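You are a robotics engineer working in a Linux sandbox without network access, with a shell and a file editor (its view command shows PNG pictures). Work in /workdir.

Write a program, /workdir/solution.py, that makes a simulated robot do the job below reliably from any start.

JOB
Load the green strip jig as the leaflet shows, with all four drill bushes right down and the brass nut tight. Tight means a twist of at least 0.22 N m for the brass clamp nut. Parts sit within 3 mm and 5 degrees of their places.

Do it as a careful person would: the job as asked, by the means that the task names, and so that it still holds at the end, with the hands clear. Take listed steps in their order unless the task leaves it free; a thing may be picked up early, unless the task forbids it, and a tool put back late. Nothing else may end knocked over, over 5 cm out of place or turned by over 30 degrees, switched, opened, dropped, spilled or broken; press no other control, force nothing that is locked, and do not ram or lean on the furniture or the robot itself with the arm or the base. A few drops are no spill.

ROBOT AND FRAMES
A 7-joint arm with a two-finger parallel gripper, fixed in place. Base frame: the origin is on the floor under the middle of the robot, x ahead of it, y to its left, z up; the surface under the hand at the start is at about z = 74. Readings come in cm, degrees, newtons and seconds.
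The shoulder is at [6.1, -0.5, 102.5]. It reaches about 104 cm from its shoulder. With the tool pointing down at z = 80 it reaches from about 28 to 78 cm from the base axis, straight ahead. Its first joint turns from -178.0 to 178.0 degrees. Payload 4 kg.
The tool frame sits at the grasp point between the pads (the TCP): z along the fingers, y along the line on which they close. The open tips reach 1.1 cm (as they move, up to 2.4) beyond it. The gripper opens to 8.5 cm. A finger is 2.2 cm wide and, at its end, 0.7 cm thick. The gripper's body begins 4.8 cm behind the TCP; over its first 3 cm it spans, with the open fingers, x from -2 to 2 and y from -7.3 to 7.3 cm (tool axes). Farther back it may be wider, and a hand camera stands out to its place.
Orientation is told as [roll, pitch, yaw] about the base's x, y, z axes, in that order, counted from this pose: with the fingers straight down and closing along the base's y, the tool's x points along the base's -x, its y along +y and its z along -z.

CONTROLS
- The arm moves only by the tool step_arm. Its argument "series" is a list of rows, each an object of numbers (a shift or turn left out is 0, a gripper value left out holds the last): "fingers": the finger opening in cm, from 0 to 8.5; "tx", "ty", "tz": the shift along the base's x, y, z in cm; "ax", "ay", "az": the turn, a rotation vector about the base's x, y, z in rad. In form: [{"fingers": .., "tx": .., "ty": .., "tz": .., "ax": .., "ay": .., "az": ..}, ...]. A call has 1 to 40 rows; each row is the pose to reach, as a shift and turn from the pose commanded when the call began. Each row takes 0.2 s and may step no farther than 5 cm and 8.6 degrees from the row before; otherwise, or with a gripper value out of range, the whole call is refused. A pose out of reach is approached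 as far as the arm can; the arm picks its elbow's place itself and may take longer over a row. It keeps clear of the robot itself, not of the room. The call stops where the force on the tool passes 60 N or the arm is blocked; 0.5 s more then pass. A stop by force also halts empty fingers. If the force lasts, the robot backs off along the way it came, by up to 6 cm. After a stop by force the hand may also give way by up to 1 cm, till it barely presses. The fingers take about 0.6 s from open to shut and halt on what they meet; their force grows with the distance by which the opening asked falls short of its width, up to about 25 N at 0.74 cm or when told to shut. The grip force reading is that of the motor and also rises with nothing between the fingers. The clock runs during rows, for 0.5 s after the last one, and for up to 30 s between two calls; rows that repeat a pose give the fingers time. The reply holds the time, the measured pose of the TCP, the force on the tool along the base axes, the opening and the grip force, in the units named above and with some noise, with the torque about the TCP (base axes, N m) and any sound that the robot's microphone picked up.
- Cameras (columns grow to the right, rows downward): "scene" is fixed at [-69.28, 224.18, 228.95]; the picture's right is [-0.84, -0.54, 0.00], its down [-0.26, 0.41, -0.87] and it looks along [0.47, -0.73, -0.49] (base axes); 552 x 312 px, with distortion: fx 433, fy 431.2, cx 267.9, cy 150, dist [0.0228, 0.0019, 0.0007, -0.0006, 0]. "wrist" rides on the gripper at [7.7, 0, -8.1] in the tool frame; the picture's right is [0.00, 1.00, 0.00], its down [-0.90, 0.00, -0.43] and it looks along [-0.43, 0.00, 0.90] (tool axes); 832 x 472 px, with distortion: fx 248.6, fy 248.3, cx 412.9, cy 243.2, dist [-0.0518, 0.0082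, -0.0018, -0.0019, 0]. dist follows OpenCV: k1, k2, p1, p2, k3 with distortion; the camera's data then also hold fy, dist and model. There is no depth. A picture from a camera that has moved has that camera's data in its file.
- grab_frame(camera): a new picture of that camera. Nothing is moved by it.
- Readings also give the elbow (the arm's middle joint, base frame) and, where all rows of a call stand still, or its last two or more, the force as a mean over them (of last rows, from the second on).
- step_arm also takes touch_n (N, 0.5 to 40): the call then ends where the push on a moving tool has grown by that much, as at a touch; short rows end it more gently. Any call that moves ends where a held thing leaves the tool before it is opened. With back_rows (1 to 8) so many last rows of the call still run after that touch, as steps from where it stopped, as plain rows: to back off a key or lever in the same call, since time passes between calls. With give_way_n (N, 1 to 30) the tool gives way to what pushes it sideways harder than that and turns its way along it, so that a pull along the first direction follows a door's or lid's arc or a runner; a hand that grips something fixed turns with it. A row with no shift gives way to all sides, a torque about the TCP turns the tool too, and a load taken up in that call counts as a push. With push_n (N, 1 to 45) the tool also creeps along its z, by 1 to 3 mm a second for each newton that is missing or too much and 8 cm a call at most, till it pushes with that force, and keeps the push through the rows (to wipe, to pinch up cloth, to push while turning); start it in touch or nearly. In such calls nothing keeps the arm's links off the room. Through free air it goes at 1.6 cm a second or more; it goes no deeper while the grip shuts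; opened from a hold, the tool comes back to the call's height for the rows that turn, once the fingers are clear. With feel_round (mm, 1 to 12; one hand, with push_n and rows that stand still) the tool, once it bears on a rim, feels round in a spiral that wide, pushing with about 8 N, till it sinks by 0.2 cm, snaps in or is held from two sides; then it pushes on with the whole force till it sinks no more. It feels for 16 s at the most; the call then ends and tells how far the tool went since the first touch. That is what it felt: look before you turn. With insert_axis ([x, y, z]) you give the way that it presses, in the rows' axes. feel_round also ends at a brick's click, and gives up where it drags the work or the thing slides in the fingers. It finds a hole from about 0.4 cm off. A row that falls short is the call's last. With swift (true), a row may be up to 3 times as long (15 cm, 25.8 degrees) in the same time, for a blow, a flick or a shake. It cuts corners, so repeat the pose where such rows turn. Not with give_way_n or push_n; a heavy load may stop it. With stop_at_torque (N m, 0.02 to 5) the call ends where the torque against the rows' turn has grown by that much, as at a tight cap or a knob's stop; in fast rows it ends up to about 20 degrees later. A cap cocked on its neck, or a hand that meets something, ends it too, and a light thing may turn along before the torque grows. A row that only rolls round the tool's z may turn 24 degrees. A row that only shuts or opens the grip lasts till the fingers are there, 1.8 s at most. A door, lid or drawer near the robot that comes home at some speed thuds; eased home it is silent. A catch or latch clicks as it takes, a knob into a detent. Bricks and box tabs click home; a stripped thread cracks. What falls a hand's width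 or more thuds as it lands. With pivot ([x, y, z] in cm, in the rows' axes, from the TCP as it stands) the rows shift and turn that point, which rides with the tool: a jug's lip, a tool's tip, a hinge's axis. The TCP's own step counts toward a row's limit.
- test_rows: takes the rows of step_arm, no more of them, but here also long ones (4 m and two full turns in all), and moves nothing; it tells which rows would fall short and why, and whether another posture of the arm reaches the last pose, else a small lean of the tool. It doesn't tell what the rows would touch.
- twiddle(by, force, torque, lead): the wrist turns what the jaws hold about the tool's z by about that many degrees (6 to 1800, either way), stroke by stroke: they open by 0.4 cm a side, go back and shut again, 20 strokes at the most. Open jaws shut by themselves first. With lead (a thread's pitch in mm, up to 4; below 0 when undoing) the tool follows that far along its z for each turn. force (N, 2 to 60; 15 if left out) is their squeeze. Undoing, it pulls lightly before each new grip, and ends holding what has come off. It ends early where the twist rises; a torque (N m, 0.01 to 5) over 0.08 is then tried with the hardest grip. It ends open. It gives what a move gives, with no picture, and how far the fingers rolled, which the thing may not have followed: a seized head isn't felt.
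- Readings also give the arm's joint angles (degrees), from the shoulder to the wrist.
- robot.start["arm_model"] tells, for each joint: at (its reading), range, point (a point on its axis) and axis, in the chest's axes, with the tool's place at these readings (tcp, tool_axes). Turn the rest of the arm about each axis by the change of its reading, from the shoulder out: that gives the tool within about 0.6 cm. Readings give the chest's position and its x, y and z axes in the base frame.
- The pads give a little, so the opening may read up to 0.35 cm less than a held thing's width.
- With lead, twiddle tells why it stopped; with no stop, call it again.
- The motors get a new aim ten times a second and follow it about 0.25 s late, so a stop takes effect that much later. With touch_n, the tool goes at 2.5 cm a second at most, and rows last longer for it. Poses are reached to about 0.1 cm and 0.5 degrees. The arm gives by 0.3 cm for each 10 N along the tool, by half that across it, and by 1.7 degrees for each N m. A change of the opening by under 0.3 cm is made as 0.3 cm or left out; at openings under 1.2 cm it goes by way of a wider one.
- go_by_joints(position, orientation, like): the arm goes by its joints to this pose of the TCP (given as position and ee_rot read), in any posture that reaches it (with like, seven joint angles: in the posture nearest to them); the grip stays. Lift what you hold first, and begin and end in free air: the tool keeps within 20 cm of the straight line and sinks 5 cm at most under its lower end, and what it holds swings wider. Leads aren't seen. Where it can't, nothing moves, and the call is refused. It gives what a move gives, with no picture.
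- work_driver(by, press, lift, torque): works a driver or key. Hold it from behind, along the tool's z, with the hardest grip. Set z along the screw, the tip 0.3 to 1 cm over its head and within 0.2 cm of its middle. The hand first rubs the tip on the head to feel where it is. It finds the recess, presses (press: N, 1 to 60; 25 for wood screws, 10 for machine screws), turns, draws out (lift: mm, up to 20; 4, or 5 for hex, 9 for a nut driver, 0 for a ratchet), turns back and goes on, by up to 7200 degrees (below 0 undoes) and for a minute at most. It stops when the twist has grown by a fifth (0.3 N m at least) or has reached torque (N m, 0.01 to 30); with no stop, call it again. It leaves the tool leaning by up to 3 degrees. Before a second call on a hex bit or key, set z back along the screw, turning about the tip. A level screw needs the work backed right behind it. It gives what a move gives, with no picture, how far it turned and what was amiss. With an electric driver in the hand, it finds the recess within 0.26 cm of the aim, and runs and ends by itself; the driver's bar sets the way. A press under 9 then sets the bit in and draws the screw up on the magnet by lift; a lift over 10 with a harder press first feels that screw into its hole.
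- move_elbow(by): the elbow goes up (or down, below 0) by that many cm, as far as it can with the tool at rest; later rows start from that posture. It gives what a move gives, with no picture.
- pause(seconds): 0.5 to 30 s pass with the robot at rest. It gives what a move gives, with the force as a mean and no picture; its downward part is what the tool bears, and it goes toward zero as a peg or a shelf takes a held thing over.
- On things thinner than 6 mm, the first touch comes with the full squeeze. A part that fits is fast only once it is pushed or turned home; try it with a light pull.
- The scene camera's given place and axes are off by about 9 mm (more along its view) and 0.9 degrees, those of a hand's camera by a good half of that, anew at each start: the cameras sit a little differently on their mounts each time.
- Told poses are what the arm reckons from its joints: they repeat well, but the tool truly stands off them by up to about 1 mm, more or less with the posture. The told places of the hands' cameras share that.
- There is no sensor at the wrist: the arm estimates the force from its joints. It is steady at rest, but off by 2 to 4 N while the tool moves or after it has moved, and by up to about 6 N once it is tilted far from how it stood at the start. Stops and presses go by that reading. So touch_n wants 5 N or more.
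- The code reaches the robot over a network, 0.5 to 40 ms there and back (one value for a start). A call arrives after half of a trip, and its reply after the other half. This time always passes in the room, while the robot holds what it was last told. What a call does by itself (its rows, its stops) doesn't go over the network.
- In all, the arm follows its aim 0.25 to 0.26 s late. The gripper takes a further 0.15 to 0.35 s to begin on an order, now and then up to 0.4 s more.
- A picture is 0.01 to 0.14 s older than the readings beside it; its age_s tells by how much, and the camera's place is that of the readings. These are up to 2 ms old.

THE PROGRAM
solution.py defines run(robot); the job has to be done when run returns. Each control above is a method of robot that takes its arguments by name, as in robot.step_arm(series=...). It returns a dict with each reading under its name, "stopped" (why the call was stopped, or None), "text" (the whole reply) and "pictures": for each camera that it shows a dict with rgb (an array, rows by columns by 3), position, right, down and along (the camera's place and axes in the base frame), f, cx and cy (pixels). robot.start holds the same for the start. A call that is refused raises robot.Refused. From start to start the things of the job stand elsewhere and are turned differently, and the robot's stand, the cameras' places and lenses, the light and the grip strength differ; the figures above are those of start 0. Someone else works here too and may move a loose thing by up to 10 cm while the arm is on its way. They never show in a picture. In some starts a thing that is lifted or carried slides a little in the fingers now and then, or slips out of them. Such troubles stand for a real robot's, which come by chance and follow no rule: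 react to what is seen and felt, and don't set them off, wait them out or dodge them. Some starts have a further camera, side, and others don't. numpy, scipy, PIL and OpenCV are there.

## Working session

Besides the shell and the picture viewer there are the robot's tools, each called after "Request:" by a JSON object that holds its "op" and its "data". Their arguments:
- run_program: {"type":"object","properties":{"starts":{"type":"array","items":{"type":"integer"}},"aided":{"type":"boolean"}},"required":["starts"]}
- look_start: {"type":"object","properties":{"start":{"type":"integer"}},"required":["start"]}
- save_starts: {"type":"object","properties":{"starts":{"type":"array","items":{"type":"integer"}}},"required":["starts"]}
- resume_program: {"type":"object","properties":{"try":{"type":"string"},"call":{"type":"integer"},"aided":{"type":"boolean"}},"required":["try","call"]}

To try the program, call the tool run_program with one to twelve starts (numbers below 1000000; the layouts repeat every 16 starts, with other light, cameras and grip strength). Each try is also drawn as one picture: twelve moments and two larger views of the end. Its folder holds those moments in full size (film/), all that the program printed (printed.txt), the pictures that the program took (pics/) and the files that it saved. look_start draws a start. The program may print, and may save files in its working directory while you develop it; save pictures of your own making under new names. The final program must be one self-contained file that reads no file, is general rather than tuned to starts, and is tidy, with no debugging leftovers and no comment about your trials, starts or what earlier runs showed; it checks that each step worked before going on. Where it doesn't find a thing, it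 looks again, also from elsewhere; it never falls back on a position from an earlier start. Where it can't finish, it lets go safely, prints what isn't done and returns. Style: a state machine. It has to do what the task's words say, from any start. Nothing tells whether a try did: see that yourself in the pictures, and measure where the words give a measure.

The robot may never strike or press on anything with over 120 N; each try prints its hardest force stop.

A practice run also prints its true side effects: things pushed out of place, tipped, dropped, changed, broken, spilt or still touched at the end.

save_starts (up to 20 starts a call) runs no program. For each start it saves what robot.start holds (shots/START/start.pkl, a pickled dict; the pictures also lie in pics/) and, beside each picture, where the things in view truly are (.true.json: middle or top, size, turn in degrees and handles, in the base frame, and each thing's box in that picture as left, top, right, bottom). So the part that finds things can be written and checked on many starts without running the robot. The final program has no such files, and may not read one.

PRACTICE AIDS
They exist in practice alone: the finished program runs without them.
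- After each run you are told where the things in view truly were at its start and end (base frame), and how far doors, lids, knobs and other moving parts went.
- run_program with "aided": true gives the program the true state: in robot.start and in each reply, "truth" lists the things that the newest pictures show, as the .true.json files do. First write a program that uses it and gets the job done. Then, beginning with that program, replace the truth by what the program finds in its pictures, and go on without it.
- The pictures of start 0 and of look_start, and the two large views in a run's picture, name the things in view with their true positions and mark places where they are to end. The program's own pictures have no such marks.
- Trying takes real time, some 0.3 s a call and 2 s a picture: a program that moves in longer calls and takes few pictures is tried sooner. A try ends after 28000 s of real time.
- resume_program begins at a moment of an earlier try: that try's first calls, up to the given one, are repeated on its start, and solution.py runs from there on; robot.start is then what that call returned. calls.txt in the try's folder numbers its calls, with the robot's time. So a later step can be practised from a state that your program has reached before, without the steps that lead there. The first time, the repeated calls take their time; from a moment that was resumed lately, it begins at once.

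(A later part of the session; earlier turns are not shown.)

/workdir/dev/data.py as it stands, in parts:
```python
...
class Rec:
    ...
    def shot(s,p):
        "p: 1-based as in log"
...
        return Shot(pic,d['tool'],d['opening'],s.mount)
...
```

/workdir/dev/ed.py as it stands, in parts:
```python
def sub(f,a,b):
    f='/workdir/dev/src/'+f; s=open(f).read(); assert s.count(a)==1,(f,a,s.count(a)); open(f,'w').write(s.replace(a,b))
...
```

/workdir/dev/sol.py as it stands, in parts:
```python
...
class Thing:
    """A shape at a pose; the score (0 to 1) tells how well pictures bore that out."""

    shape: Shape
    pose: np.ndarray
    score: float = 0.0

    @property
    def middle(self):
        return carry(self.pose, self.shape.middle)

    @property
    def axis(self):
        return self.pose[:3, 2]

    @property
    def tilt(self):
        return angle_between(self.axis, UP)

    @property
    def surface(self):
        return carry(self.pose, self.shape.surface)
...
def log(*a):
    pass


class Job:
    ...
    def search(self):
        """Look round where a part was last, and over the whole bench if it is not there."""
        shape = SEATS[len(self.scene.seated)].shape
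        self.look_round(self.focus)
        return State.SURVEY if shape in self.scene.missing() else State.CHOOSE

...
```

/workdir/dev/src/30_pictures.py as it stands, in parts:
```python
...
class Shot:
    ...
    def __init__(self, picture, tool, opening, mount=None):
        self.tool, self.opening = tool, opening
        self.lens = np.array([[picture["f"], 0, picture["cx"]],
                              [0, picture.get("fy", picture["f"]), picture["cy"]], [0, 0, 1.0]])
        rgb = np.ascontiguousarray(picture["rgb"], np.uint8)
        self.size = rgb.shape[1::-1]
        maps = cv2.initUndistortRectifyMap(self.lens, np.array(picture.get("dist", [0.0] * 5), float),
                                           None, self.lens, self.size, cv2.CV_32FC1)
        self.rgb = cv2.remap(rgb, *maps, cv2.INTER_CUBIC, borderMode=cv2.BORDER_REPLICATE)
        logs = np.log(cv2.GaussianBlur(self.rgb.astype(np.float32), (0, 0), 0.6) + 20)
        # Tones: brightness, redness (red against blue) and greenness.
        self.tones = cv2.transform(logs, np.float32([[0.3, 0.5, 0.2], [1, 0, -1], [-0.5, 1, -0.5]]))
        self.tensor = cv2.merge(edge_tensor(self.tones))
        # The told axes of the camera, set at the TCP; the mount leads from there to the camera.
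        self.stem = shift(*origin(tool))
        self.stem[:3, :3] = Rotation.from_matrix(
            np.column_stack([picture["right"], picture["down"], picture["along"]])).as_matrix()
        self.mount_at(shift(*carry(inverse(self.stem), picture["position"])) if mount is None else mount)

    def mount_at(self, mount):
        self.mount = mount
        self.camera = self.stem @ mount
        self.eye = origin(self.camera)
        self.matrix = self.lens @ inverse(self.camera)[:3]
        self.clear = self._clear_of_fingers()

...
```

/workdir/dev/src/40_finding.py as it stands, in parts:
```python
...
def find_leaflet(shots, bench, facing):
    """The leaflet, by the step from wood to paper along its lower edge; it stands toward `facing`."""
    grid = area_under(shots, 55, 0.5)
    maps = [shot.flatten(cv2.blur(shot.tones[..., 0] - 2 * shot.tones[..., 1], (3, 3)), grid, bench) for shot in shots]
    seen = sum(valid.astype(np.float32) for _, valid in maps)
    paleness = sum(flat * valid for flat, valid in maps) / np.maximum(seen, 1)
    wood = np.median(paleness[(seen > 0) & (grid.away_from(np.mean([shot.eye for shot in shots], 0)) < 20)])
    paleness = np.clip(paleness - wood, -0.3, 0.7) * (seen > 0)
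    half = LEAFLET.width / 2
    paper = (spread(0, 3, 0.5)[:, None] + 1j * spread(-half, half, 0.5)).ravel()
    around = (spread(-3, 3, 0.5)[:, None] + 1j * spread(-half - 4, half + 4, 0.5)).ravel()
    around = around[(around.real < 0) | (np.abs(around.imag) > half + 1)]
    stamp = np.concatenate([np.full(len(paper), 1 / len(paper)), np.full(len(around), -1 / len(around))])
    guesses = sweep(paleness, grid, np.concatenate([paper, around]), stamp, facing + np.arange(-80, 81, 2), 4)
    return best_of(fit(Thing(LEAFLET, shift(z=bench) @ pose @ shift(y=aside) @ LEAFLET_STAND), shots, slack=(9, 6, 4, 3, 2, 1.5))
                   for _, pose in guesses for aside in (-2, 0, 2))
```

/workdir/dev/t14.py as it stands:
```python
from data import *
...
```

```bash
cd /workdir; cat dev/src/80_job.py; cat dev/debug.py
```

```text
# ---------------------------------------------------------------- the job

BENCH = 74.0    # about the height of the bench top
HOVER = 4.2     # how high over a grip the hand takes its last look
OVER_JIG = 9.1  # the height of a part's foot when it is brought over the jig
TIGHT = 0.3     # the twist to which the nut is turned


class State(Enum):
    ORIENT = auto()
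    SURVEY = auto()
    CHOOSE = auto()
    SEARCH = auto()
    RAKE = auto()
    AIM = auto()
    TAKE = auto()
    BRING = auto()
    LOWER = auto()
    RELEASE = auto()
    RECOVER = auto()
    SCREW = auto()
    TIGHTEN = auto()
    INSPECT = auto()
    DONE = auto()
    FAILED = auto()


class Stopped(Exception):
    """A move through free air did not get to its end."""


def log(*a):
    pass


class Job:
    def __init__(self, robot):
        self.arm = Arm(robot)
        self.scene = None
        self.overviews = []
        self.focus = origin(self.arm.pose)    # where to look next for what is not known
        self.part = self.grip = self.rake_way = None
        self.holding = False
        self.visits = Counter()
        self.round = 0

    def run(self):
        state = State.ORIENT
        while state not in (State.DONE, State.FAILED):
            step = state, len(self.scene.seated) if self.scene else 0
            self.round = self.visits[step]
            self.visits[step] += 1
            log("STATE", step, self.round)
            if self.round > 8:
                break
            try:
                state = getattr(self, state.name.lower())()
            except Stopped as why:
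                log("STOPPED", why)
                state = State.RECOVER
        print(state)

    # ---- moving and looking

    def go(self, goal):
        arm = self.arm
        why = arm.follow(plan_way(arm, self.scene, goal, self.grip.held if self.holding else None))
        if why or np.linalg.norm(change(arm.pose, goal) * (1, 1, 1, 15, 15, 15)) > 1:
            raise Stopped(why or "the arm fell short")

    def look(self, views):
        """A shot for each (eye, target, swing) that the arm can get to."""
        shots = []
        for view in views:
            tool = plan_view(self.arm, self.scene, *view)
            if tool is not None:
                self.go(tool)
                shots.append(self.arm.shoot())
        return shots

    def feel_top(self, seat, top):
        """Press on a part in the jig, whose top is expected at height `top`; returns how much higher it is."""
        arm, jig = self.arm, self.scene.jig
        opening = 1.2 if seat.along else 1.6
        point = carry(jig.pose, (seat.along, 0, top + finger_tip(opening)))
        tool = min((tool_pose(point, bearing(jig.pose[:3, 0]) + spin, 0) for spin in (0, 180)),
                   key=lambda tool: abs(arm.polar(tool)[3] - arm.wrist))
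        self.go(shift(z=max(top + 1.8, 8.4) - top) @ tool)
        arm.fingers(opening)
        arm.slide(shift(z=1.5) @ tool, 0.45, touch_n=8)
        why = arm.feel_down(point[2] - 0.9, 8, 0.15)
        rest = arm.pose[2, 3] + 0.1 - point[2]
        log("TOP", bool(why), change(tool, arm.pose), arm.reply["wrist_force"], arm.opening)
        arm.rise(max(top + 1.8, 8.4) - top, 1.0)
        return rest

    def look_round(self, point):
        arm, point = self.arm, np.append(point[:2], self.scene.bench)
        out, side = toward(arm.azimuth(point)), toward(arm.azimuth(point) + 90)
        shots = self.look([(point + a * out + b * side + 22 * UP, point, 0) for a, b in ((-9, -8), (3, -8), (3, 8), (-9, 8))])
        self.scene.update(shots, Grid(point - 20, point + 20, 0.125))
        log("LOOKED", self.scene.loose)
        return shots

    def look_at_jig(self):
        jig = self.scene.jig.middle
        side = toward(self.arm.azimuth(jig) + 90)
        return self.look([(jig + s * 10 * side + 17 * UP, jig, s * 80) for s in BOTH])

    # ---- the states

    def orient(self):
        """Look over the bench from high up until the jig and the leaflet are found."""
        arm = self.arm
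        azimuth = arm.azimuth(self.focus)
        arm.rise(BENCH + 38 - arm.pose[2, 3])
        arm.unwind(azimuth, BENCH + 38)
        for offset, swing, pitch in ((-22, 100, 0), (-8, 25, 28), (8, -25, 28), (22, -100, 0)):
            arm.slide(arm.from_polar((50, azimuth + offset, BENCH + 31, swing, pitch)), 4)
            self.overviews.append(arm.shoot())
        bench = calibrate(self.overviews, BENCH)
        arm.mount = self.overviews[0].mount
        jig = bench and find_jig(self.overviews, bench)
        leaflet = jig and find_leaflet(self.overviews, bench, arm.azimuth(jig.middle))
        log("ORIENT", bench, jig, leaflet)
        if leaflet:
            self.scene = Scene(bench, jig, leaflet)
            return State.SURVEY
        self.focus = jig.middle if jig else arm.at(50, azimuth + 35 * (self.round + 1) * (-1) ** self.round, BENCH)
        return State.ORIENT

    def survey(self):
        """Look at all of the bench that the arm can reach, and take stock."""
        arm, scene = self.arm, self.scene
        azimuth = arm.azimuth(scene.jig.middle) + 6 * wrap(self.round, 3)
        arcs = [(71, offset, 4.5) for offset in range(45, -46, -18)] + [(52, offset, -1) for offset in range(-39, 40, 26)]
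        shots = self.look([(arm.at(radius, azimuth + offset, scene.bench + 26),
                            arm.at(radius + ahead, azimuth + offset, scene.bench), 0) for radius, offset, ahead in arcs])
        shots += self.look_at_jig()
        if self.round == 0:
            shots += self.overviews
            bench = calibrate(shots, scene.bench) or scene.bench
            arm.mount = shots[0].mount
            for thing in scene.things:
                thing.pose = shift(z=bench - scene.bench) @ thing.pose
            scene.bench = bench
        scene.jig = fit(scene.jig, shots, scene.others(scene.jig), slack=(6, 4, 3, 2, 1.5, 1, 1))
        scene.leaflet = fit(scene.leaflet, shots, slack=(9, 6, 4, 3, 2, 1.5))
        scene.update(shots, area_under(shots, 22, 0.125))
        log("SURVEY", scene.bench, scene.things)
        return State.CHOOSE

    def choose(self):
        """Pick the part for the next seat, and how to get it there."""
        arm, scene = self.arm, self.scene
        if len(scene.seated) == len(SEATS):
            return State.SCREW
        seat = SEATS[len(scene.seated)]
        parts = scene.loose_of(seat.shape)
        for plan in (lambda part: grip_to_seat(arm, scene, part, seat),
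                     lambda part: choose_grip(arm, scene, part, spare_places(arm, scene, part))):
            choices = [(grip, part) for part in parts if (grip := plan(part))]
            if choices:
                self.grip, self.part = min(choices, key=lambda choice: choice[0].cost)
                log("GRIP", self.part, arm.polar(self.grip.tool), self.grip.opening, self.grip.cost, self.grip.seat is not None)
                return State.AIM
        for self.part in parts:
            self.focus = self.part.middle
            self.rake_way = None if seat.shape.round else plan_rake(arm, scene, self.part, seat)
            if self.rake_way:
                return State.RAKE
        return State.SEARCH

    def search(self):
        """Look round where a part was last, and over the whole bench if it is not there."""
        shape = SEATS[len(self.scene.seated)].shape
        self.look_round(self.focus)
        return State.SURVEY if shape in self.scene.missing() else State.CHOOSE

    def hover_over(self, tool, opening):
        """Go over a pose at the part and look.  Returns the pose made good, or None if things have moved."""
        arm, before = self.arm, self.part.pose
        arm.fingers(opening)
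        self.go(shift(z=HOVER) @ tool)
        self.focus = self.part.middle
        there = self.scene.confirm(arm.shoot(), self.part.middle)
        log("AIM", there, self.part, change(before, self.part.pose))
        return self.part.pose @ inverse(before) @ tool if there else None

    def rake(self):
        arm = self.arm
        start, end = self.rake_way
        tool = self.hover_over(start, RAKE_OPENING)
        if tool is None:
            return State.SEARCH
        arm.slide(shift(z=HOVER - 0.5) @ tool)
        if not arm.feel_down(tool[2, 3]):
            arm.slide(end, 0.5, touch_n=20)
            arm.slide(shift(*0.5 * toward(heading_of(end))) @ arm.pose)
        arm.rise(HOVER)
        self.focus = self.part.middle + origin(end) - origin(start)
        return State.SEARCH

    def aim(self):
        tool = self.hover_over(self.grip.tool, self.grip.opening)
        if tool is None:
            return State.SEARCH
        self.grip.tool = tool
        return State.TAKE

    def take(self):
        arm, grip = self.arm, self.grip
        arm.slide(shift(z=HOVER - 0.5) @ grip.tool)
        why = arm.feel_down(grip.tool[2, 3])
        log("DOWN", bool(why), change(grip.tool, arm.pose))
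        if arm.pose[2, 3] > grip.tool[2, 3] + 0.25:
            return State.RECOVER
        arm.settle(grip.tool)
        arm.fingers(0)
        log("SHUT", arm.opening, arm.reply["grip_force"], arm.reply["wrist_force"], change(grip.tool, arm.pose))
        if abs(arm.opening - grip.width + 0.05) > 0.3:
            return State.RECOVER
        shot = arm.shoot()
        seen = fit(Thing(grip.held.shape, grip.tool @ grip.held.pose), [shot])
        log("HELD0", seen, change(grip.held.pose, inverse(arm.pose) @ seen.pose))
        grip.held.pose = inverse(arm.pose) @ seen.pose
        self.scene.loose.remove(self.part)
        self.holding = True
        why = arm.rise(4.5, 1.0)
        if why:
            raise Stopped(why)
        return State.BRING

    def see_held(self, shot):
        """The part between the pads, as a shot shows it, in the tool's frame."""
        held, (x, y, z) = self.grip.held, shot.tool[:3, :3].T
        guesses = [Thing(held.shape, shift(z=drop) @ shot.tool @ held.pose) for drop in (0, -0.3, -0.6, -0.9, 0.3)]
        freedoms = np.eye(6)[[2]]
        if not held.shape.round:
            freedoms = np.array([[*x, 0, 0, 0], [*z, 0, 0, 0], [0, 0, 0, *y]])
            pads = shift(z=finger_tip(shot.opening) - 0.6)
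            poses = [shot.tool @ pads @ turn("y", angle) @ inverse(pads) @ held.pose for angle in range(-30, 31, 3)]
            guesses += scan(held.shape, poses, (x, z), 1.2, [shot])
        fits = [fit(guess, [shot], freedoms=freedoms) for guess in guesses]
        seen = max(fits, key=lambda thing: thing.score + 0.03 * (thing is fits[0]))
        log("SEE", edge_score(guesses[0], [shot]), fits[0].score, seen.score)
        return Thing(held.shape, inverse(shot.tool) @ seen.pose, seen.score)

    def bring(self):
        arm, scene, grip = self.arm, self.scene, self.grip
        lift = OVER_JIG - grip.seat.foot if grip.seat else 4.5
        self.go(shift(z=lift) @ grip.target @ inverse(grip.held.pose))
        shot = arm.shoot()
        seen = self.see_held(shot)
        slide = change(grip.held.pose, seen.pose)
        drift = np.linalg.norm(np.subtract(*(shot.pixels(carry(shot.tool @ thing.pose, seen.shape.surface)) for thing in (seen, grip.held))), axis=1).mean()
        log("HELD1", seen.score, slide, drift, arm.opening, arm.reply["ft_torque"])
        if grip.seat:
            jig = fit(scene.jig, [shot], scene.others(scene.jig) + [Thing(seen.shape, shot.tool @ seen.pose)], np.eye(6)[[0, 1, 2, 5]])
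            log("JIG", jig.score, change(scene.jig.pose, jig.pose))
        grip.held = seen
        return State.BRING if drift > 4 else State.LOWER

    def lower(self):
        arm, grip = self.arm, self.grip
        goal = grip.target @ inverse(grip.held.pose)
        depth = grip.seat.entry - grip.seat.foot if grip.seat else 0
        arm.slide(shift(z=depth + 0.7) @ goal, 0.45, touch_n=8)
        arm.settle(shift(z=depth + 0.7) @ goal)
        for attempt in range(4):
            if attempt == 2:
                why = arm.note(arm.robot.step_arm(series=[{}] * 3, push_n=10, feel_round=3, insert_axis=[0, 0, -1]))
                log("FEEL", why and why[:50], change(goal, arm.pose), arm.reply["wrist_force"])
            why = arm.feel_down(goal[2, 3] - 0.5, stride=0.15)
            short = arm.pose[2, 3] - goal[2, 3]
            log("LOWER", why and why[:50], change(goal, arm.pose), arm.reply["wrist_force"], arm.reply["ft_torque"], arm.opening)
            if arm.opening < grip.width - 0.5:
                return State.RECOVER
            if short < (0.35 if attempt < 2 else 0.6) or not grip.seat:
                return State.RELEASE
        arm.rise(depth + 1 - short, 0.5)
        return State.BRING

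    def release(self):
        arm, scene, grip = self.arm, self.scene, self.grip
        arm.fingers(grip.width + 1.0)
        self.holding = False
        arm.rise(3.0, 0.7)
        part = Thing(grip.held.shape, grip.target)
        self.focus = part.middle
        if not grip.seat:
            scene.loose.append(part)
            return State.SEARCH
        scene.seated.append(part)
        rest = self.feel_top(grip.seat, grip.seat.foot + part.shape.height)
        return State.CHOOSE

    def recover(self):
        arm = self.arm
        log("RECOVER", arm.opening, self.holding, arm.reply["text"])
        if self.holding and abs(arm.opening - self.grip.width) < 0.4:
            arm.rise(2.0, 0.5)
            return State.BRING
        if self.holding:
            self.focus = origin(arm.pose)
        self.holding = False
        arm.fingers(self.grip.opening if self.grip else FULL_OPENING)
        arm.rise(4.0, 1.0)
        return State.SEARCH

    def straddle_nut(self):
        arm, nut = self.arm, self.scene.seated[-1]
        tool = tool_pose(origin(nut.pose) + (0.45 + finger_tip(NUT.width)) * UP, arm.azimuth(nut.middle) + 85, 0)
        arm.fingers(NUT.width + 1.4)
        self.go(shift(z=2.2) @ tool)
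        why = arm.feel_down(tool[2, 3]) or arm.settle(tool)
        if why:
            raise Stopped(why)

    def screw(self):
        """Run the nut down its thread until it bears on the collar."""
        arm, jig, nut = self.arm, self.scene.jig, self.scene.seated[-1]
        self.straddle_nut()
        foot = nut.pose[2, 3] - jig.pose[2, 3]
        by = min(1500.0, float(foot - NUT_DOWN + 0.15) / THREAD_LEAD * 360)
        snug = arm.note(arm.robot.twiddle(by=by, force=15, torque=TIGHT, lead=10 * THREAD_LEAD))
        log("TWIDDLE", by, snug, arm.reply["fingers rolled"], arm.reply["strokes"], arm.reply["joint angles"])
        arm.rise(2.5, 0.7)
        foot += self.feel_top(SEATS[-1], foot + NUT.height)
        log("NUT", foot)
        nut.pose = jig.pose @ shift(z=foot)
        return State.TIGHTEN if foot < NUT_DOWN + 0.2 and (snug or by < 700) else State.SCREW

    def tighten(self):
        """Turn the nut on with the hardest grip, and measure the twist that it takes."""
        arm = self.arm
        self.straddle_nut()
        free = np.mean([arm.robot.pause(seconds=0.5)["ft_torque"][2] for _ in range(4)])
        arm.fingers(0)
        twists = []
        while len(twists) < 24 and sum(twist > 0.36 for twist in twists) < 2:
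            arm.follow([arm.pose @ turn("z", 2.5)])
            twists.append(arm.reply["ft_torque"][2] - free)
        log("TWISTS", free, np.array(twists), arm.reply["grip_force"])
        arm.fingers(NUT.width + 1.4)
        arm.rise(2.5, 0.7)
        arm.shoot()
        return State.INSPECT if sorted(twists)[-2] > 0.27 else State.SCREW

    def inspect(self):
        return State.DONE


def run(robot):
    Job(robot).run()


# ======== debug hook
import pickle, traceback, time
_L = open("log.txt", "w"); _S = []; _job = [None]; _n = [0]
def _f(x):
    if isinstance(x, Thing): return f"<{x.shape.name} {np.round(x.middle, 2).tolist()} y{bearing(x.pose[:3, 0]):.1f} t{x.tilt:.1f} s{x.score:.2f}>"
    if isinstance(x, np.ndarray) and x.shape == (6,): return str(np.round(x[:3], 2).tolist()) + str(np.round(np.degrees(x[3:]), 1).tolist())
    if isinstance(x, np.ndarray): return str(np.round(x, 2).tolist())
    if isinstance(x, (list, tuple)): return "[" + " ".join(_f(y) for y in x) + "]"
    if isinstance(x, float): return f"{x:.2f}"
    if isinstance(x, Enum): return x.name
    return str(x).replace("\n", "; ")
def log(*a):
    print(f"c{_n[0]} p{len(_S)}", *map(_f, a), file=_L, flush=True)
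class _Proxy:
    def __init__(s, robot): s._r = robot; s.start = robot.start; s.Refused = robot.Refused; s.truth = None; s.C = open("moves.txt", "w")
    def __getattr__(s, name):
        def call(**kw):
            _n[0] += 1
            r = getattr(s._r, name)(**kw)
            if name == "grab_frame":
                s.truth = r.get("truth"); s.pic = {k: v for k, v in r["pictures"]["wrist"].items() if k != "rgb"}
            else:
                print(_n[0], name, len(kw.get("series", [])), {k: v for k, v in kw.items() if k != "series"}, r["text"].replace("\n", "; "), file=s.C, flush=True)
                for line in r["text"].split("\n"):
                    if "sound" in line or "heard" in line: log("SOUND", line)
            return r
        return call
_shoot = Arm.shoot
def _shoot2(self):
    shot = _shoot(self); j = _job[0]; sc = j.scene
    pack = lambda T: [(t.shape.name, t.pose.copy(), t.score) for t in T]
    _S.append(dict(call=_n[0], pic=self.robot.pic, tool=shot.tool, opening=shot.opening, mount=shot.mount, truth=self.robot.truth,
                   scene=sc and (sc.bench, pack([sc.jig, sc.leaflet]), pack(sc.seated), pack(sc.loose)),
                   held=pack([j.grip.held]) if j.grip else None, holding=j.holding))
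    return shot
Arm.shoot = _shoot2
def run(robot):
    t0 = time.time(); c0 = time.process_time()
    _job[0] = Job(_Proxy(robot))
    try:
        _job[0].run()
    except Exception:
        log(traceback.format_exc()); print(traceback.format_exc()[-600:])
    finally:
        pickle.dump(_S, open("shots.pkl", "wb"))
        v = _job[0].visits
        print(f"{time.time() - t0:.0f}s cpu{time.process_time() - c0:.0f} {_n[0]}c {len(_S)}p", " ".join(f"{k[0].name}{k[1]}x{n}" for k, n in v.items() if n > 1 or k[0].name in ("RECOVER", "SEARCH", "RAKE")))
```

```bash
cd /workdir; cat dev/data.py dev/ed.py dev/brief.sh dev/t10.py; ls runs | tail -40
```

```text
import sys,pickle,glob,os,time
sys.path.insert(0,'/workdir/dev')
os.system('cd /workdir/dev; cat src/*.py > sol.py')
from sol import *
import sol
SETS=sorted([os.path.basename(p) for p in glob.glob('/workdir/runs/009_*')+glob.glob('/workdir/runs/010_*')],key=lambda s:int(s.split('start')[1])%16)
def tool_of(r):
    T=shift(*r['position']); T[:3,:3]=Rotation.from_euler('xyz',r['ee_rot'],degrees=True).as_matrix()@np.diag([-1.,1,-1]); return T
def raw(run): return [pickle.load(open(f,'rb')) for f in sorted(glob.glob(f'/workdir/runs/{run}/snap*pkl'))]
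def shots_of(D,mount=None):
    S=[]
    for d in D:
        S.append(Shot(d['pic'],tool_of(d['reading']),d['reading']['grip_width'],mount)); mount=S[0].mount
    return S
def truth_of(D):
    T={}
    for d in D:
        for t in d['truth'] or []: T[(t['name'],round(t['centre'][0]),round(t['centre'][1]))]=t
    return list(T.values())
def cal(run):
    return pickle.load(open('/workdir/dev/cal.pkl','rb'))[run]
def loadset(run):
    D=raw(run); m,b=cal(run); return shots_of(D,m),b,truth_of(D)
def save(im,name='v.png'): cv2.imwrite('/workdir/dev/'+name,im[...,::-1] if im.ndim==3 else im)
def draw(shot,things,scale=1,others=None,img=None):
    im=cv2.resize(shot.rgb if img is None else img,None,fx=scale,fy=scale,interpolation=cv2.INTER_CUBIC)
    for t in things:
        _,px,_=visible_edges(t,shot,things if others is None else others)
        for p in px: cv2.circle(im,tuple(((p+0.5)*scale*16-8).round().astype(int)),10 if scale>2 else 6,(255,0,255),-1,cv2.LINE_AA,4)
    return im
def crop(shot,things,P,half,out=300,others=None,gamma=1):
    c=shot.pixels(np.array(P,float)); hp=half*shot.lens[0,0]/((np.array(P)-shot.eye)@shot.camera[:3,2]); s=out/2/hp
    M=np.array([[s,0,out/2-s*c[0]],[0,s,out/2-s*c[1]]]); im=cv2.warpAffine(shot.rgb,M,(out,out),flags=cv2.INTER_CUBIC)
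    if gamma!=1: im=(255*(im/255.)**gamma).astype(np.uint8)
    for t in things:
        _,px,_=visible_edges(t,shot,things if others is None else others)
        for p in px: cv2.circle(im,tuple(((M[:,:2]@p+M[:,2])*16).round().astype(int)),14,(255,0,255),-1,cv2.LINE_AA,4)
    return im
def sheet(ims,cols,name='v.png'):
    ims=list(ims)
    while len(ims)%cols: ims.append(ims[0]*0)
    save(np.vstack([np.hstack(ims[i:i+cols]) for i in range(0,len(ims),cols)]),name)
def label(im,t): im=np.ascontiguousarray(im); cv2.putText(im,t,(3,13),0,0.45,(0,0,0),3); cv2.putText(im,t,(3,13),0,0.45,(255,255,0),1); return im
NAME={'steel wear strip':STRIP,'blue bush plate':PLATE,'large drill bush':LARGE,'small drill bush':SMALL,'clamp collar':COLLAR,'brass clamp nut':NUT,'drill bush block':BLOCK}
def true_things(run,S,b,T,refit=True):
    th=[]
    for x in T:
        if x['name'] in NAME and x['tilt']<5:
            sh=NAME[x['name']]; th.append(Thing(sh,shift(*x['centre'][:2],x['foot_top_z'][0]-74+b)@turn('z',x['yaw'])))
    th.append(Thing(JIG,pickle.load(open('/workdir/dev/jigs.pkl','rb'))[run]))
    if refit: th=[fit(t,S,[o for o in th if o is not t]) for t in th]
    return th
class FakeRobot:
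    def __init__(s): s.start=pickle.load(open('/workdir/shots/0/start.pkl','rb'))
SH={s.name:s for s in (STRIP,PLATE,LARGE,SMALL,COLLAR,NUT,BLOCK)}
def scene_of(run):
    b,j,l,L=pickle.load(open('/workdir/dev/scenes.pkl','rb'))[run]; sc=Scene(b,Thing(JIG,j),Thing(LEAFLET,l)); sc.loose=[Thing(SH[n],p,0.5) for n,p in L]; return sc
SH.update({s.name:s for s in (JIG,LEAFLET)})
def unpack(L): return [Thing(SH[n],p,s) for n,p,s in L]
class Rec:
    def __init__(s,run):
        s.run=run; s.D=pickle.load(open(f'/workdir/runs/{run}/shots.pkl','rb')); s.mount=s.D[-1]['mount']; s.files=sorted(glob.glob(f'/workdir/runs/{run}/pics/*_wrist.png'),key=lambda f:int(os.path.basename(f).split('_')[0]))[-len(s.D):]
    def shot(s,p):
        "p: 1-based as in log"
        d=s.D[p-1]; pic=dict(d['pic']); pic['rgb']=cv2.imread(s.files[p-1])[...,::-1]
        return Shot(pic,d['tool'],d['opening'],s.mount)
    def scene(s,p):
        b,f,se,lo=s.D[p-1]['scene']; sc=Scene(b,*unpack(f)); sc.seated=unpack(se); sc.loose=unpack(lo); return sc
    def held(s,p):
        h=unpack(s.D[p-1]['held'])[0]; return Thing(h.shape,s.D[p-1]['tool']@h.pose)
    def truth(s,p): return s.D[p-1]['truth']

def sub(f,a,b):
    f='/workdir/dev/src/'+f; s=open(f).read(); assert s.count(a)==1,(f,a,s.count(a)); open(f,'w').write(s.replace(a,b))
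def between(f,a,b,new):
    f='/workdir/dev/src/'+f; s=open(f).read(); i=s.index(a); j=s.index(b,i) if b else len(s); open(f,'w').write(s[:i]+new+s[j:])
#!/bin/bash
cd /workdir/runs
for r in $(ls -d $1* | sort -V); do echo -n "$r: "; grep -E ' (LOWER|FEEL|TOP|STOPPED|RECOVER|SOUND|NUT) ' $r/log.txt | grep -v STATE | sed -E 's/^c[0-9]+ p([0-9]+) STOPPED (.*)/\nSTOP p\1 \2\n/; s/^c[0-9]+ p([0-9]+) RECOVER.*/REC(p\1)/; s/^c[0-9]+ p[0-9]+ NUT /N/; s/^c[0-9]+ p[0-9]+ ([LFT])[^[]*\[[^,]*, [^,]*, ([^]]*)\].*/\1\2/; s/stopped in //; s/; the commanded.*//' | tr '\n' ' ' | sed -E 's/L-?0\.0[0-9]? T-?0\.0[0-9]? /. /g; s/T-?[0-9.]+ N/N/g'; grep TWISTS $r/log.txt | sed -E 's/.*TWISTS //; s/ //g' | python3 -c "
import sys,re
for l in sys.stdin:
    t=eval(re.search(r'\[.*\]',l).group()); print('tw',len(t),sorted(t)[-2:],l.split(']')[1].strip(),end=' ')"; echo; done
from data import *
arm=Arm(FakeRobot())
for run in [SETS[int(a)] for a in sys.argv[1:]]:
    sc=scene_of(run); out=[]; t0=time.time()
    for seat in SEATS:
        P=sc.loose_of(seat.shape); G=[grip_to_seat(arm,sc,p,seat) for p in P]
        k=int(np.argmin([g.cost if g else 99 for g in G])); g=G[k]; p=P[k]
        if g and g.cost>2.5: out.append(f"{seat.shape.name} r{arm.radius(p.middle):.0f} p{pitch_of(g.tool):.0f} s{arm.polar(g.tool)[3]:.0f} o{g.opening-g.width:.1f} c{g.cost:.1f}")
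        for _ in range(3):
            if g: break
            t1=time.time(); g=choose_grip(arm,sc,p,spare_places(arm,sc,p)); out.append(f'[{time.time()-t1:.0f}s]')
            if g:
                there=g.target@inverse(g.held.pose); out.append(f"RELAY {p.shape.name} t{p.tilt:.0f} {arm.polar(g.tool).round()} w{g.width:.1f} o{g.opening-g.width:.1f} -> {arm.polar(there).round()} t{Thing(p.shape,g.target).tilt:.0f} c{g.cost:.1f}")
                p.pose=g.target; g=grip_to_seat(arm,sc,p,seat)
            else:
                r=plan_rake(arm,sc,p,seat); out.append(f"RAKE {r and (arm.polar(r[0]).round(),arm.polar(r[1]).round())}"); break
        sc.loose.remove(p); sc.seated.append(Thing(seat.shape,sc.place_of(seat)))
    print(run[4:],f'{time.time()-t0:.0f}s',' | '.join(out),flush=True)
004_start0
005_start0
006_start0
007_start0
008_start0
009_start11
009_start13
009_start4
009_start5
009_start7
009_start8
010_start16
010_start17
010_start18
010_start19
010_start22
010_start25
010_start26
010_start28
010_start30
010_start31
011_start0
012_start1
012_start2
012_start3
012_start4
012_start5
012_start6
013_start10
013_start11
013_start12
013_start13
013_start14
013_start15
013_start16
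013_start22
013_start34
013_start7
013_start8
013_start9
```

View /workdir/start0/pics/000_scene.png

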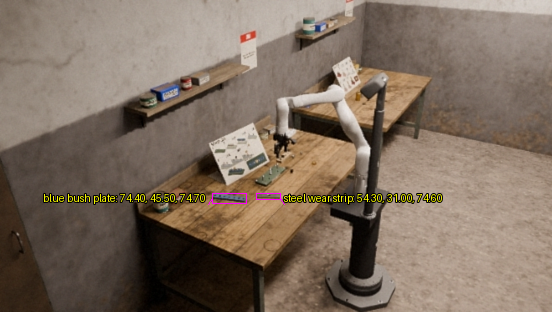

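View /workdir/start0/pics/000_wrist.png

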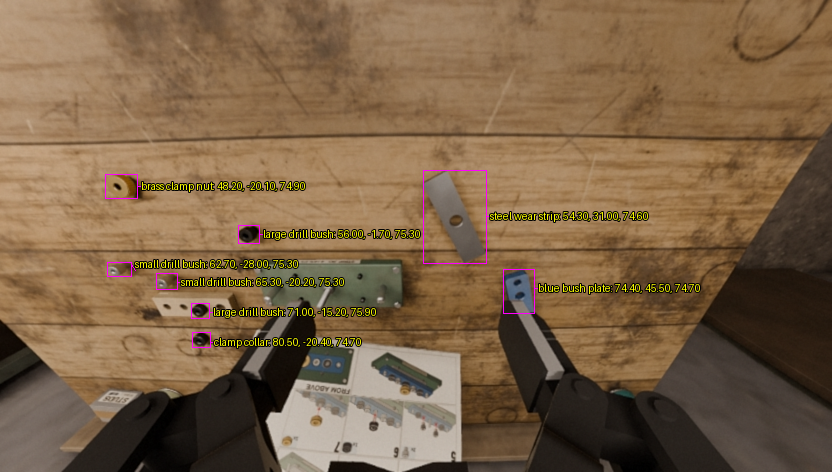

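```bash
cd /workdir/dev; python3 - <<'E'
from ed import *
sub('30_pictures.py','''        logs = np.log(cv2.GaussianBlur(self.rgb.astype(np.float32), (0, 0), 0.6) + 20)
        # Tones: brightness, redness (red against blue) and greenness.
        self.tones = cv2.transform(logs, np.float32([[0.3, 0.5, 0.2], [1, 0, -1], [-0.5, 1, -0.5]]))
        self.tensor''','''        self.tensor''')
sub('30_pictures.py','''    def mount_at(self, mount):''','''    @property
    def tones(self):
        """Brightness, redness (red against blue) and greenness, on a log scale."""
        logs = np.log(cv2.GaussianBlur(self.rgb.astype(np.float32), (0, 0), 0.6) + 20)
        return cv2.transform(logs, np.float32([[0.3, 0.5, 0.2], [1, 0, -1], [-0.5, 1, -0.5]]))

    def mount_at(self, mount):''')
sub('40_finding.py','cv2.blur(shot.tones[..., 0] - 2 * shot.tones[..., 1], (3, 3))','cv2.blur(shot.tones @ np.float32([1, -2, 0]), (3, 3))')
E
cat t14.py; python3 t14.py; ls ../shots; python3 - <<'E'
import cv2,glob,numpy as np
fs=[f'/workdir/shots/{i}/pics/000_scene.png' for i in range(16)]
import os
print(os.listdir('/workdir/shots/1'), os.listdir('/workdir/shots/1/pics'))
E
```

```text
from data import *
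import resource
t0=time.time(); m('import')
R=Rec('013_start16'); S=[R.shot(p) for p in range(1,17)]; m('shots')
b=calibrate(S,74.1); m(f'cal {b:.2f}')
sc=R.scene(17); sc.loose=[]; sc.update(S,area_under(S,22,0.125)); m(f'update {len(sc.loose)}')
j=find_jig(S[:4],b); m('jig'); l=find_leaflet(S[:4],b,10); m('leaf')
import 92 91 0.0
shots 226 200 0.6
cal 73.95 271 205 5.0
update 9 300 206 15.2
jig 300 206 15.8
leaf 300 215 16.1
0
1
10
100
1001
11
12
123456
13
14
15
16
17
18
19
2
20
21
23
3
37
4
40
43
5
5002
6
7
77777
8
9
999999
['start.pkl', 'pics'] ['000_wrist.true.json', '000_scene.png', '000_wrist.json', '000_scene.json', '000_scene.true.json', '000_wrist.png']
```

```bash
cd /workdir/dev; python3 - <<'E'
import cv2,numpy as np
ims=[]
for i in range(16):
    im=cv2.imread(f'/workdir/shots/{i}/pics/000_scene.png'); h,w=im.shape[:2]
    im=cv2.resize(im,(420,237),interpolation=cv2.INTER_AREA); cv2.putText(im,str(i),(3,14),0,0.5,(0,255,255),1); ims.append(im)
cv2.imwrite('v.png',np.vstack([np.hstack(ims[i:i+4]) for i in range(0,16,4)]))
E
```

```text
(no output)
```

View /workdir/dev/v.png

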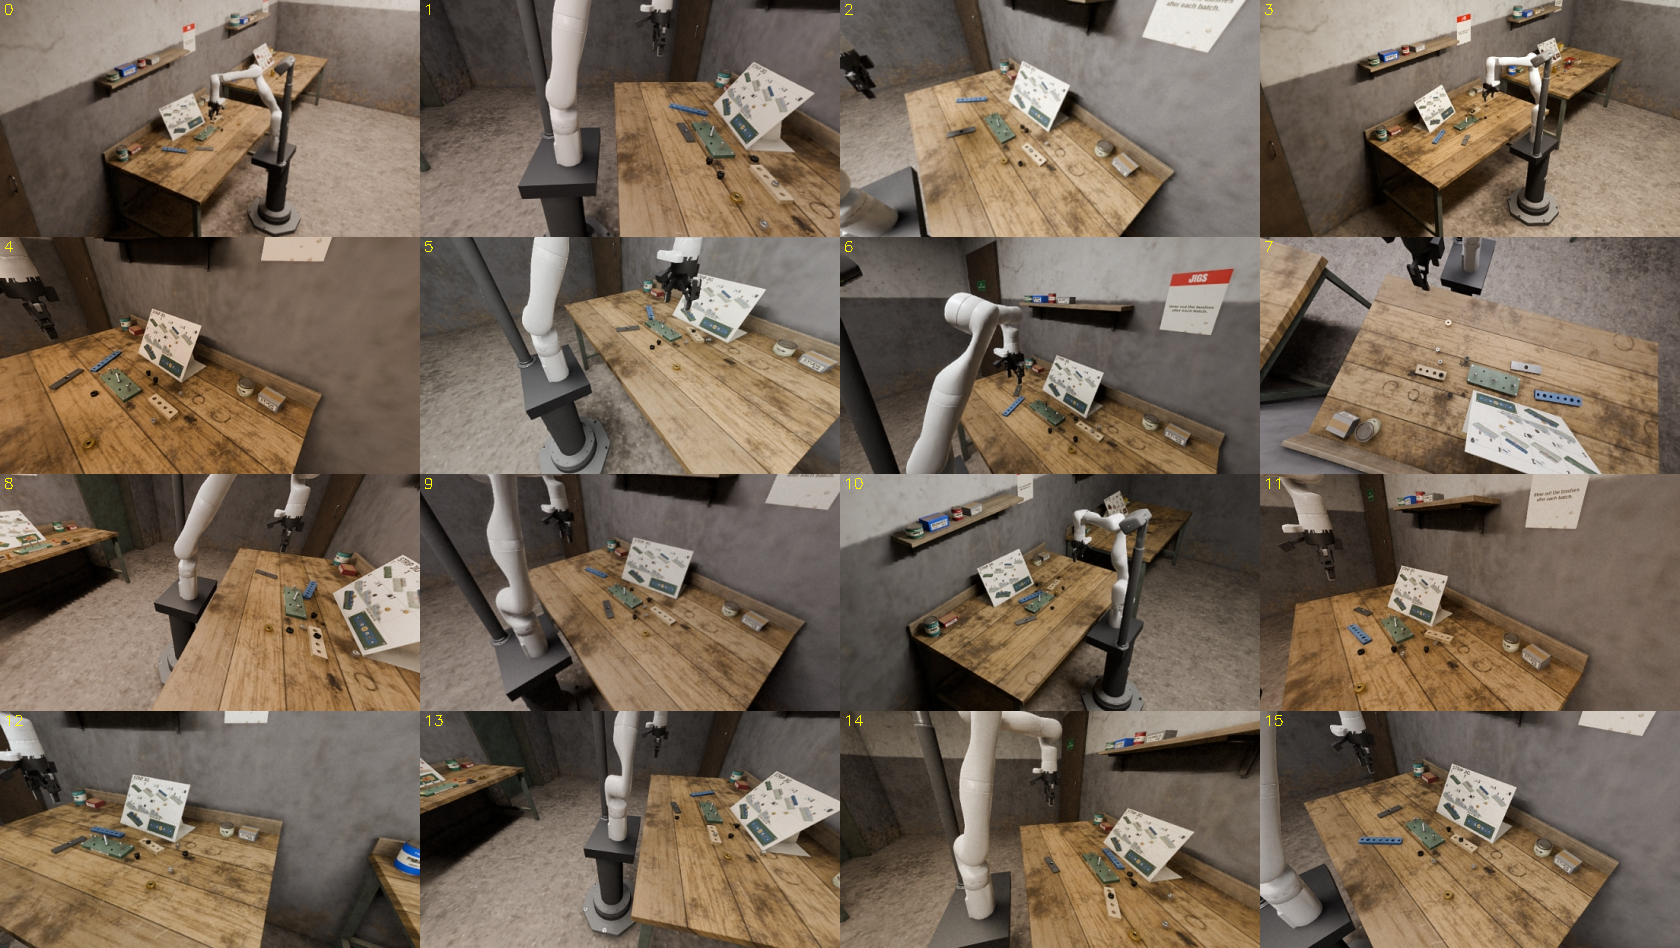

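```bash
cd /workdir/runs; for r in 013_start16 013_start9 012_start4 013_start12; do echo $r; grep TWISTS $r/log.txt | cut -c1-230; tail -n 48 $r/moves.txt | python3 -c "
import sys,re
o=[]
for l in sys.stdin:
    t=re.search(r'ft_torque: \[([^]]*)\]',l); j=re.search(r'joint angles: \[([^]]*)\]',l); g=re.search(r'grip_width: ([0-9.]*)',l)
    o.append(l.split()[1][0]+t.group(1).split(',')[2].strip()+'/'+j.group(1).split(',')[6].strip().split('.')[0]+('g' if 3.1<float(g.group(1))<3.5 else ''))
print(' '.join(o))"; done; grep twiddle 013_start16/moves.txt | cut -c1-900 | tail -1
```

```text
013_start16
c275 p40 TWISTS 0.07 [0.16, 0.1, 0.19, 0.07, 0.02, 0.05, -0.01, -0.19, -0.05, 0.19, 0.3, 0.11, 0.13, 0.23, 0.11, 0.14, 0.12, 0.11, -0.01, -0.05, -0.11, 0.22, 0.39, 0.17] 26.50
s-0.07/-88 s0.12/49 s-0.06/73 s0.05/73 s0.03/73 t0.02/-49 s0.01/-50 s-0.06/-87 s-0.06/-87 s-0.01/-87 s0.11/-87 s-0.15/-87 s-0.15/-87 s0.03/50 s-0.05/73 s0.07/73 s0.07/73 p0.07/73 p0.07/73 p0.07/73 p0.07/73 s0.06/73g s0.23/71g s0.17/69g s0.26/67g s0.14/65g s0.09/63g s0.12/60g s0.06/58g s-0.12/56g s0.02/54g s0.26/52g s0.37/50g s0.18/48g s0.2/45g s0.3/43g s0.18/41g s0.21/39g s0.19/37g s0.18/34g s0.06/32g s0.02/30g s-0.04/28g s0.29/26g s0.46/24g s0.24/22g s0.0/21 s0.01/21
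013_start9
c250 p40 TWISTS -0.06 [0.48, 0.47] 42.90
s0.03/78 s0.09/78 s0.03/78 t0.02/-166 s-0.04/-167 s0.04/-81 s0.04/-81 s0.07/-81 s0.06/-80 s-0.03/-81 s-0.03/-81 s0.02/54 s-0.02/71 s0.06/71 s0.11/71 t-0.05/-166 s0.04/-167 s0.07/-81 s0.07/-81 s0.0/-81 s0.0/-80 s-0.01/-80 s0.0/-80 s-0.09/53 s0.08/71 s0.02/71 s0.02/71 t0.09/-26 s-0.03/-27 s-0.03/-80 s-0.03/-80 s0.08/-80 s0.09/-80 s0.11/-80 s0.08/-80 s-0.01/54 s0.0/72 s0.02/71 s-0.06/71 p-0.06/71 p-0.06/71 p-0.06/71 p-0.06/71 s0.22/71g s0.42/70g s0.41/68g s-0.03/67 s0.05/67
012_start4
s0.02/74g s0.0/74g s0.03/75g s-0.02/74 s-0.04/75 s-0.17/75 s-0.05/75 s-0.17/75 s-0.05/75 s-0.06/75 s-0.04/76 s-0.06/76 s0.05/75 s-0.03/74 s0.09/74 t-0.04/-165 s-0.2/-167 s-0.01/-81 s-0.03/-81 s-0.02/-81 s0.06/-80 s-0.11/-81 s-0.08/55 s-0.05/73 s-0.04/73 s0.1/72 s0.03/72 s0.02/72 t-0.14/-165 s-0.14/-166 s-0.09/-81 s-0.05/-81 s-0.12/-80 s0.0/-80 s-0.17/-80 s-0.16/55 s-0.09/73 s-0.08/73 s0.02/72 s0.04/72 s0.03/71 t0.0/-45 s-0.14/-46 s-0.07/-79 s-0.08/-79 s0.04/-79 s-0.02/-79 s-0.04/-80
013_start12
c264 p45 TWISTS 0.17 [0.38, 0.39] 39.10
s0.08/76 s0.15/76 s0.03/76 t0.14/-163 s-0.09/-164 s0.09/-102 s0.08/-102 s0.05/-102 s0.24/-101 s0.04/-102 s0.05/-102 s0.02/36 s0.12/71 s0.11/71 s0.21/71 t-0.12/-164 s-0.02/-165 s0.13/-102 s0.13/-102 s0.03/-102 s0.19/-102 s-0.2/-102 s-0.2/-102 s-0.08/35 s0.33/72 s0.16/71 s0.16/71 t0.02/-53 s-0.09/-53 s-0.02/-102 s-0.09/-102 s0.1/-102 s0.16/-102 s-0.03/-102 s-0.02/-102 s0.06/36 s0.01/72 s0.07/71 s0.17/71 p0.18/71 p0.17/71 p0.17/71 p0.17/71 s-0.01/71g s0.55/70g s0.56/68g s0.01/67 s-0.11/68
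235 twiddle 0 {'by': 575.0381094485851, 'force': 15, 'torque': 0.3, 'lead': 1.5} time: 682.8; position: [66.05, 9.95, 82.83]; ee_rot: [0.2, -0.5, 132.4]; wrist_force: [0.6, -0.2, -0.9]; mean force: [0.54, 0.08, -0.81]; ft_torque: [0.03, 0.06, 0.02]; grip_width: 5.05; grip_force: 0.0; joint angles: [14.9, 52.3, 12.4, 65.7, -11.2, 63.5, -49.7]; elbow: [38.4, 8.09, 128.09]; chest position: [-0.0, -0.0, 102.49]; chest axes: [[1.0, 0.0, 0.0], [0.0, 1.0, 0.0], [0.0, 0.0, 1.0]]; fingers rolled: 187.0; strokes: 3; stopped: the twist at the wrist rose to the torque asked for
```

```bash
cd /workdir/runs; grep -H TWISTS 01[23]*/log.txt | sed -E 's/\/log.txt//; s/\[.*\]//' ; for r in 01[23]*; do echo -n "$r "; grep twiddle $r/moves.txt | tail -1 | sed -E 's/.*fingers rolled/rolled/' ; done; head -3 013_start16/calls.txt | cut -c1-200
```

```text
013_start10:c273 p40 TWISTS 0.11  26.50
013_start11:c290 p47 TWISTS 0.13  28.10
013_start12:c264 p45 TWISTS 0.17  39.10
013_start14:c272 p46 TWISTS -0.05  38.90
013_start15:c288 p45 TWISTS 0.07  20.30
013_start16:c275 p40 TWISTS 0.07  26.50
013_start22:c255 p40 TWISTS 0.01  37.30
013_start7:c302 p56 TWISTS 0.14  38.20
013_start8:c310 p55 TWISTS 0.18  35.60
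013_start9:c250 p40 TWISTS -0.06  42.90
012_start1 rolled: 187.0; strokes: 3; stopped: the twist at the wrist rose to the torque asked for
012_start2 rolled: 187.0; strokes: 3; stopped: the twist at the wrist rose to the torque asked for
012_start3 rolled: 182.0; strokes: 3; stopped: the twist at the wrist rose to the torque asked for
012_start4 rolled: 190.0; strokes: 3; stopped: the twist at the wrist rose to the torque asked for
012_start5 rolled: 222.0; strokes: 3; stopped: the twist at the wrist rose to the torque asked for
012_start6 rolled: 187.0; strokes: 3; stopped: the twist at the wrist rose to the torque asked for
013_start10 rolled: 169.0; strokes: 3; stopped: the twist at the wrist rose to the torque asked for
013_start11 rolled: 208.0; strokes: 3; stopped: the twist at the wrist rose to the torque asked for
013_start12 rolled: 187.0; strokes: 3; stopped: the twist at the wrist rose to the torque asked for
013_start13 013_start14 rolled: 188.0; strokes: 3; stopped: the twist at the wrist rose to the torque asked for
013_start15 rolled: 169.0; strokes: 3; stopped: the twist at the wrist rose to the torque asked for
013_start16 rolled: 187.0; strokes: 3; stopped: the twist at the wrist rose to the torque asked for
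013_start22 rolled: 187.0; strokes: 3; stopped: the twist at the wrist rose to the torque asked for
013_start34 013_start7 rolled: 222.0; strokes: 3; stopped: the twist at the wrist rose to the torque asked for
013_start8 rolled: 169.0; strokes: 3; stopped: the twist at the wrist rose to the torque asked for
013_start9 rolled: 169.0; strokes: 3; stopped: the twist at the wrist rose to the torque asked for
1 1.5 s step_arm
2 9.0 s go_by_joints
3 12.5 s step_arm
```

```bash
cd /workdir; grep -n pause runs/013_start15/calls.txt; grep TWISTS runs/013_start15/log.txt; cat > dev/x1.py <<'E'

def run(robot):
    def s(**row):
        r = robot.step_arm(series=[row]); return r
    def tq(r): return round(r["ft_torque"][2], 2)
    for name, rows in (("z.02", [dict(tz=0.02), dict(tz=-0.02)]), ("az.1", [dict(az=0.002), dict(az=-0.002)]), ("az1", [dict(az=-0.02)]*2), ("az+1", [dict(az=0.02)]*2), ("z.1", [dict(tz=0.1), dict(tz=-0.1)])):
        v = [tq(s(**rows[i % 2])) for i in range(12)]
        print(name, v, round(np.mean(v), 3), round(np.std(v), 3))
    r = robot.step_arm(series=[{"fingers": 0}] * 3)
    out = []
    for k in range(24):
        v = [tq(s(az=-np.radians(2.0)))] + [tq(r := s(tz=0.05 * (-1) ** i)) for i in range(6)]
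        out.append(f"{r['joint angles'][6]:.0f}:{v[0]}/{np.mean(v[1:]):.2f}±{np.std(v[1:]):.2f}w{r['grip_width']}")
    print(" ".join(out))
    robot.step_arm(series=[{"fingers": 5}] * 3)
    robot.step_arm(series=[{"tz": 3}])
E
(echo "import numpy as np"; cat dev/x1.py) > solution.py
```

```text
260:260 719.9 s pause
261:261 721.1 s pause
262:262 722.2 s pause
263:263 723.4 s pause
c288 p45 TWISTS 0.07 [0.21, 0.16, 0.14, -0.08, -0.12, 0.04, 0.01, 0.21, 0.26, -0.03, 0.05, 0.18, 0.17, 0.09, 0.05, -0.07, 0.02, -0.03, 0.26, 0.17, 0.31, 0.28, 0.24, 0.17] 20.30
```

Request:
{"op": "resume_program", "data": {"try": "013_start15", "call": 259, "aided": true}}

```text
start 15: the program ran to its end; ended at 887 s after 231 calls; force stops 0; side effects: none; picture: runs/014_start15/film.png
truly, at the start (base frame, cm): steel wear strip middle [56.1, 40.5, 74.6], turned 5.0 degrees; blue bush plate middle [41.1, 18.9, 74.7], turned -42.0 degrees; large drill bush middle [72.2, 3.2, 75.3], turned 22.0 degrees; large drill bush middle [71.3, -8.2, 75.9], turned -83.0 degrees; small drill bush middle [53.1, -10.7, 75.3], turned 105.0 degrees; small drill bush middle [64.6, -24.4, 75.3], turned 106.0 degrees; clamp collar middle [51.6, -1.6, 74.7], turned -12.0 degrees; brass clamp nut middle [47.8, -27.8, 74.9], turned 20.0 degrees
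truly, at the end (base frame, cm): steel wear strip middle [61.0, 10.0, 76.6], turned -90.0 degrees; blue bush plate middle [61.0, 10.0, 77.9], turned -90.0 degrees; large drill bush middle [61.0, 16.2, 78.5], turned 97.0 degrees; large drill bush middle [61.0, 3.8, 78.5], turned -45.0 degrees; small drill bush middle [60.9, 6.6, 78.5], turned 179.0 degrees; small drill bush middle [61.0, 13.3, 78.5], turned -150.0 degrees; clamp collar middle [61.0, 10.0, 79.3], turned 78.0 degrees; brass clamp nut middle [61.0, 10.0, 80.9], turned 121.0 degrees; drill bush block middle [71.5, -9.9, 74.9], turned -83.0 degrees; leaflet middle [89.8, 3.1, 87.3], turned -82.0 degrees
z.02 [0.07, 0.07, 0.06, 0.08, 0.08, 0.07, 0.08, 0.06, 0.07, 0.08, 0.07, 0.07] 0.072 0.007
az.1 [0.02, 0.03, 0.02, 0.02, 0.02, 0.01, 0.01, 0.03, 0.02, 0.01, 0.02, 0.03] 0.02 0.007
az1 [-0.15, -0.29, -0.1, 0.01, 0.06, 0.04, -0.05, -0.11, -0.24, -0.15, -0.2, -0.12] -0.108 0.104
az+1 [0.0, -0.01, -0.04, -0.04, 0.12, -0.11, -0.07, 0.01, 0.09, -0.15, -0.04, 0.13] -0.009 0.083
z.1 [0.11, -0.1, -0.1, -0.11, -0.12, -0.11, -0.12, -0.12, -0.11, -0.12, -0.11, -0.13] -0.095 0.062
69:0.2/0.07±0.05w3.39 68:0.07/-0.06±0.05w3.39 66:0.11/-0.03±0.06w3.39 64:0.28/0.15±0.05w3.36 62:0.23/0.10±0.04w3.36 61:0.06/-0.03±0.06w3.36 59:-0.13/-0.25±0.05w3.33 57:0.19/0.09±0.03w3.28 56:0.44/0.12±0.07w3.28 54:0.32/0.03±0.09w3.28 53:0.24/0.04±0.12w3.33 51:0.29/0.12±0.12w3.33 50:0.34/0.16±0.05w3.36 48:0.24/0.03±0.09w3.36 46:0.17/0.01±0.05w3.36 44:0.28/0.11±0.08w3.39 43:0.32/0.16±0.08w3.39 41:0.22/0.07±0.07w3.39 39:0.1/-0.03±0.09w3.39 37:0.07/-0.11±0.09w3.36 36:0.19/0.02±0.10w3.36 34:0.09/-0.10±0.09w3.36 32:0.11/-0.06±0.08w3.33 31:0.21/0.12±0.07w3.28
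```

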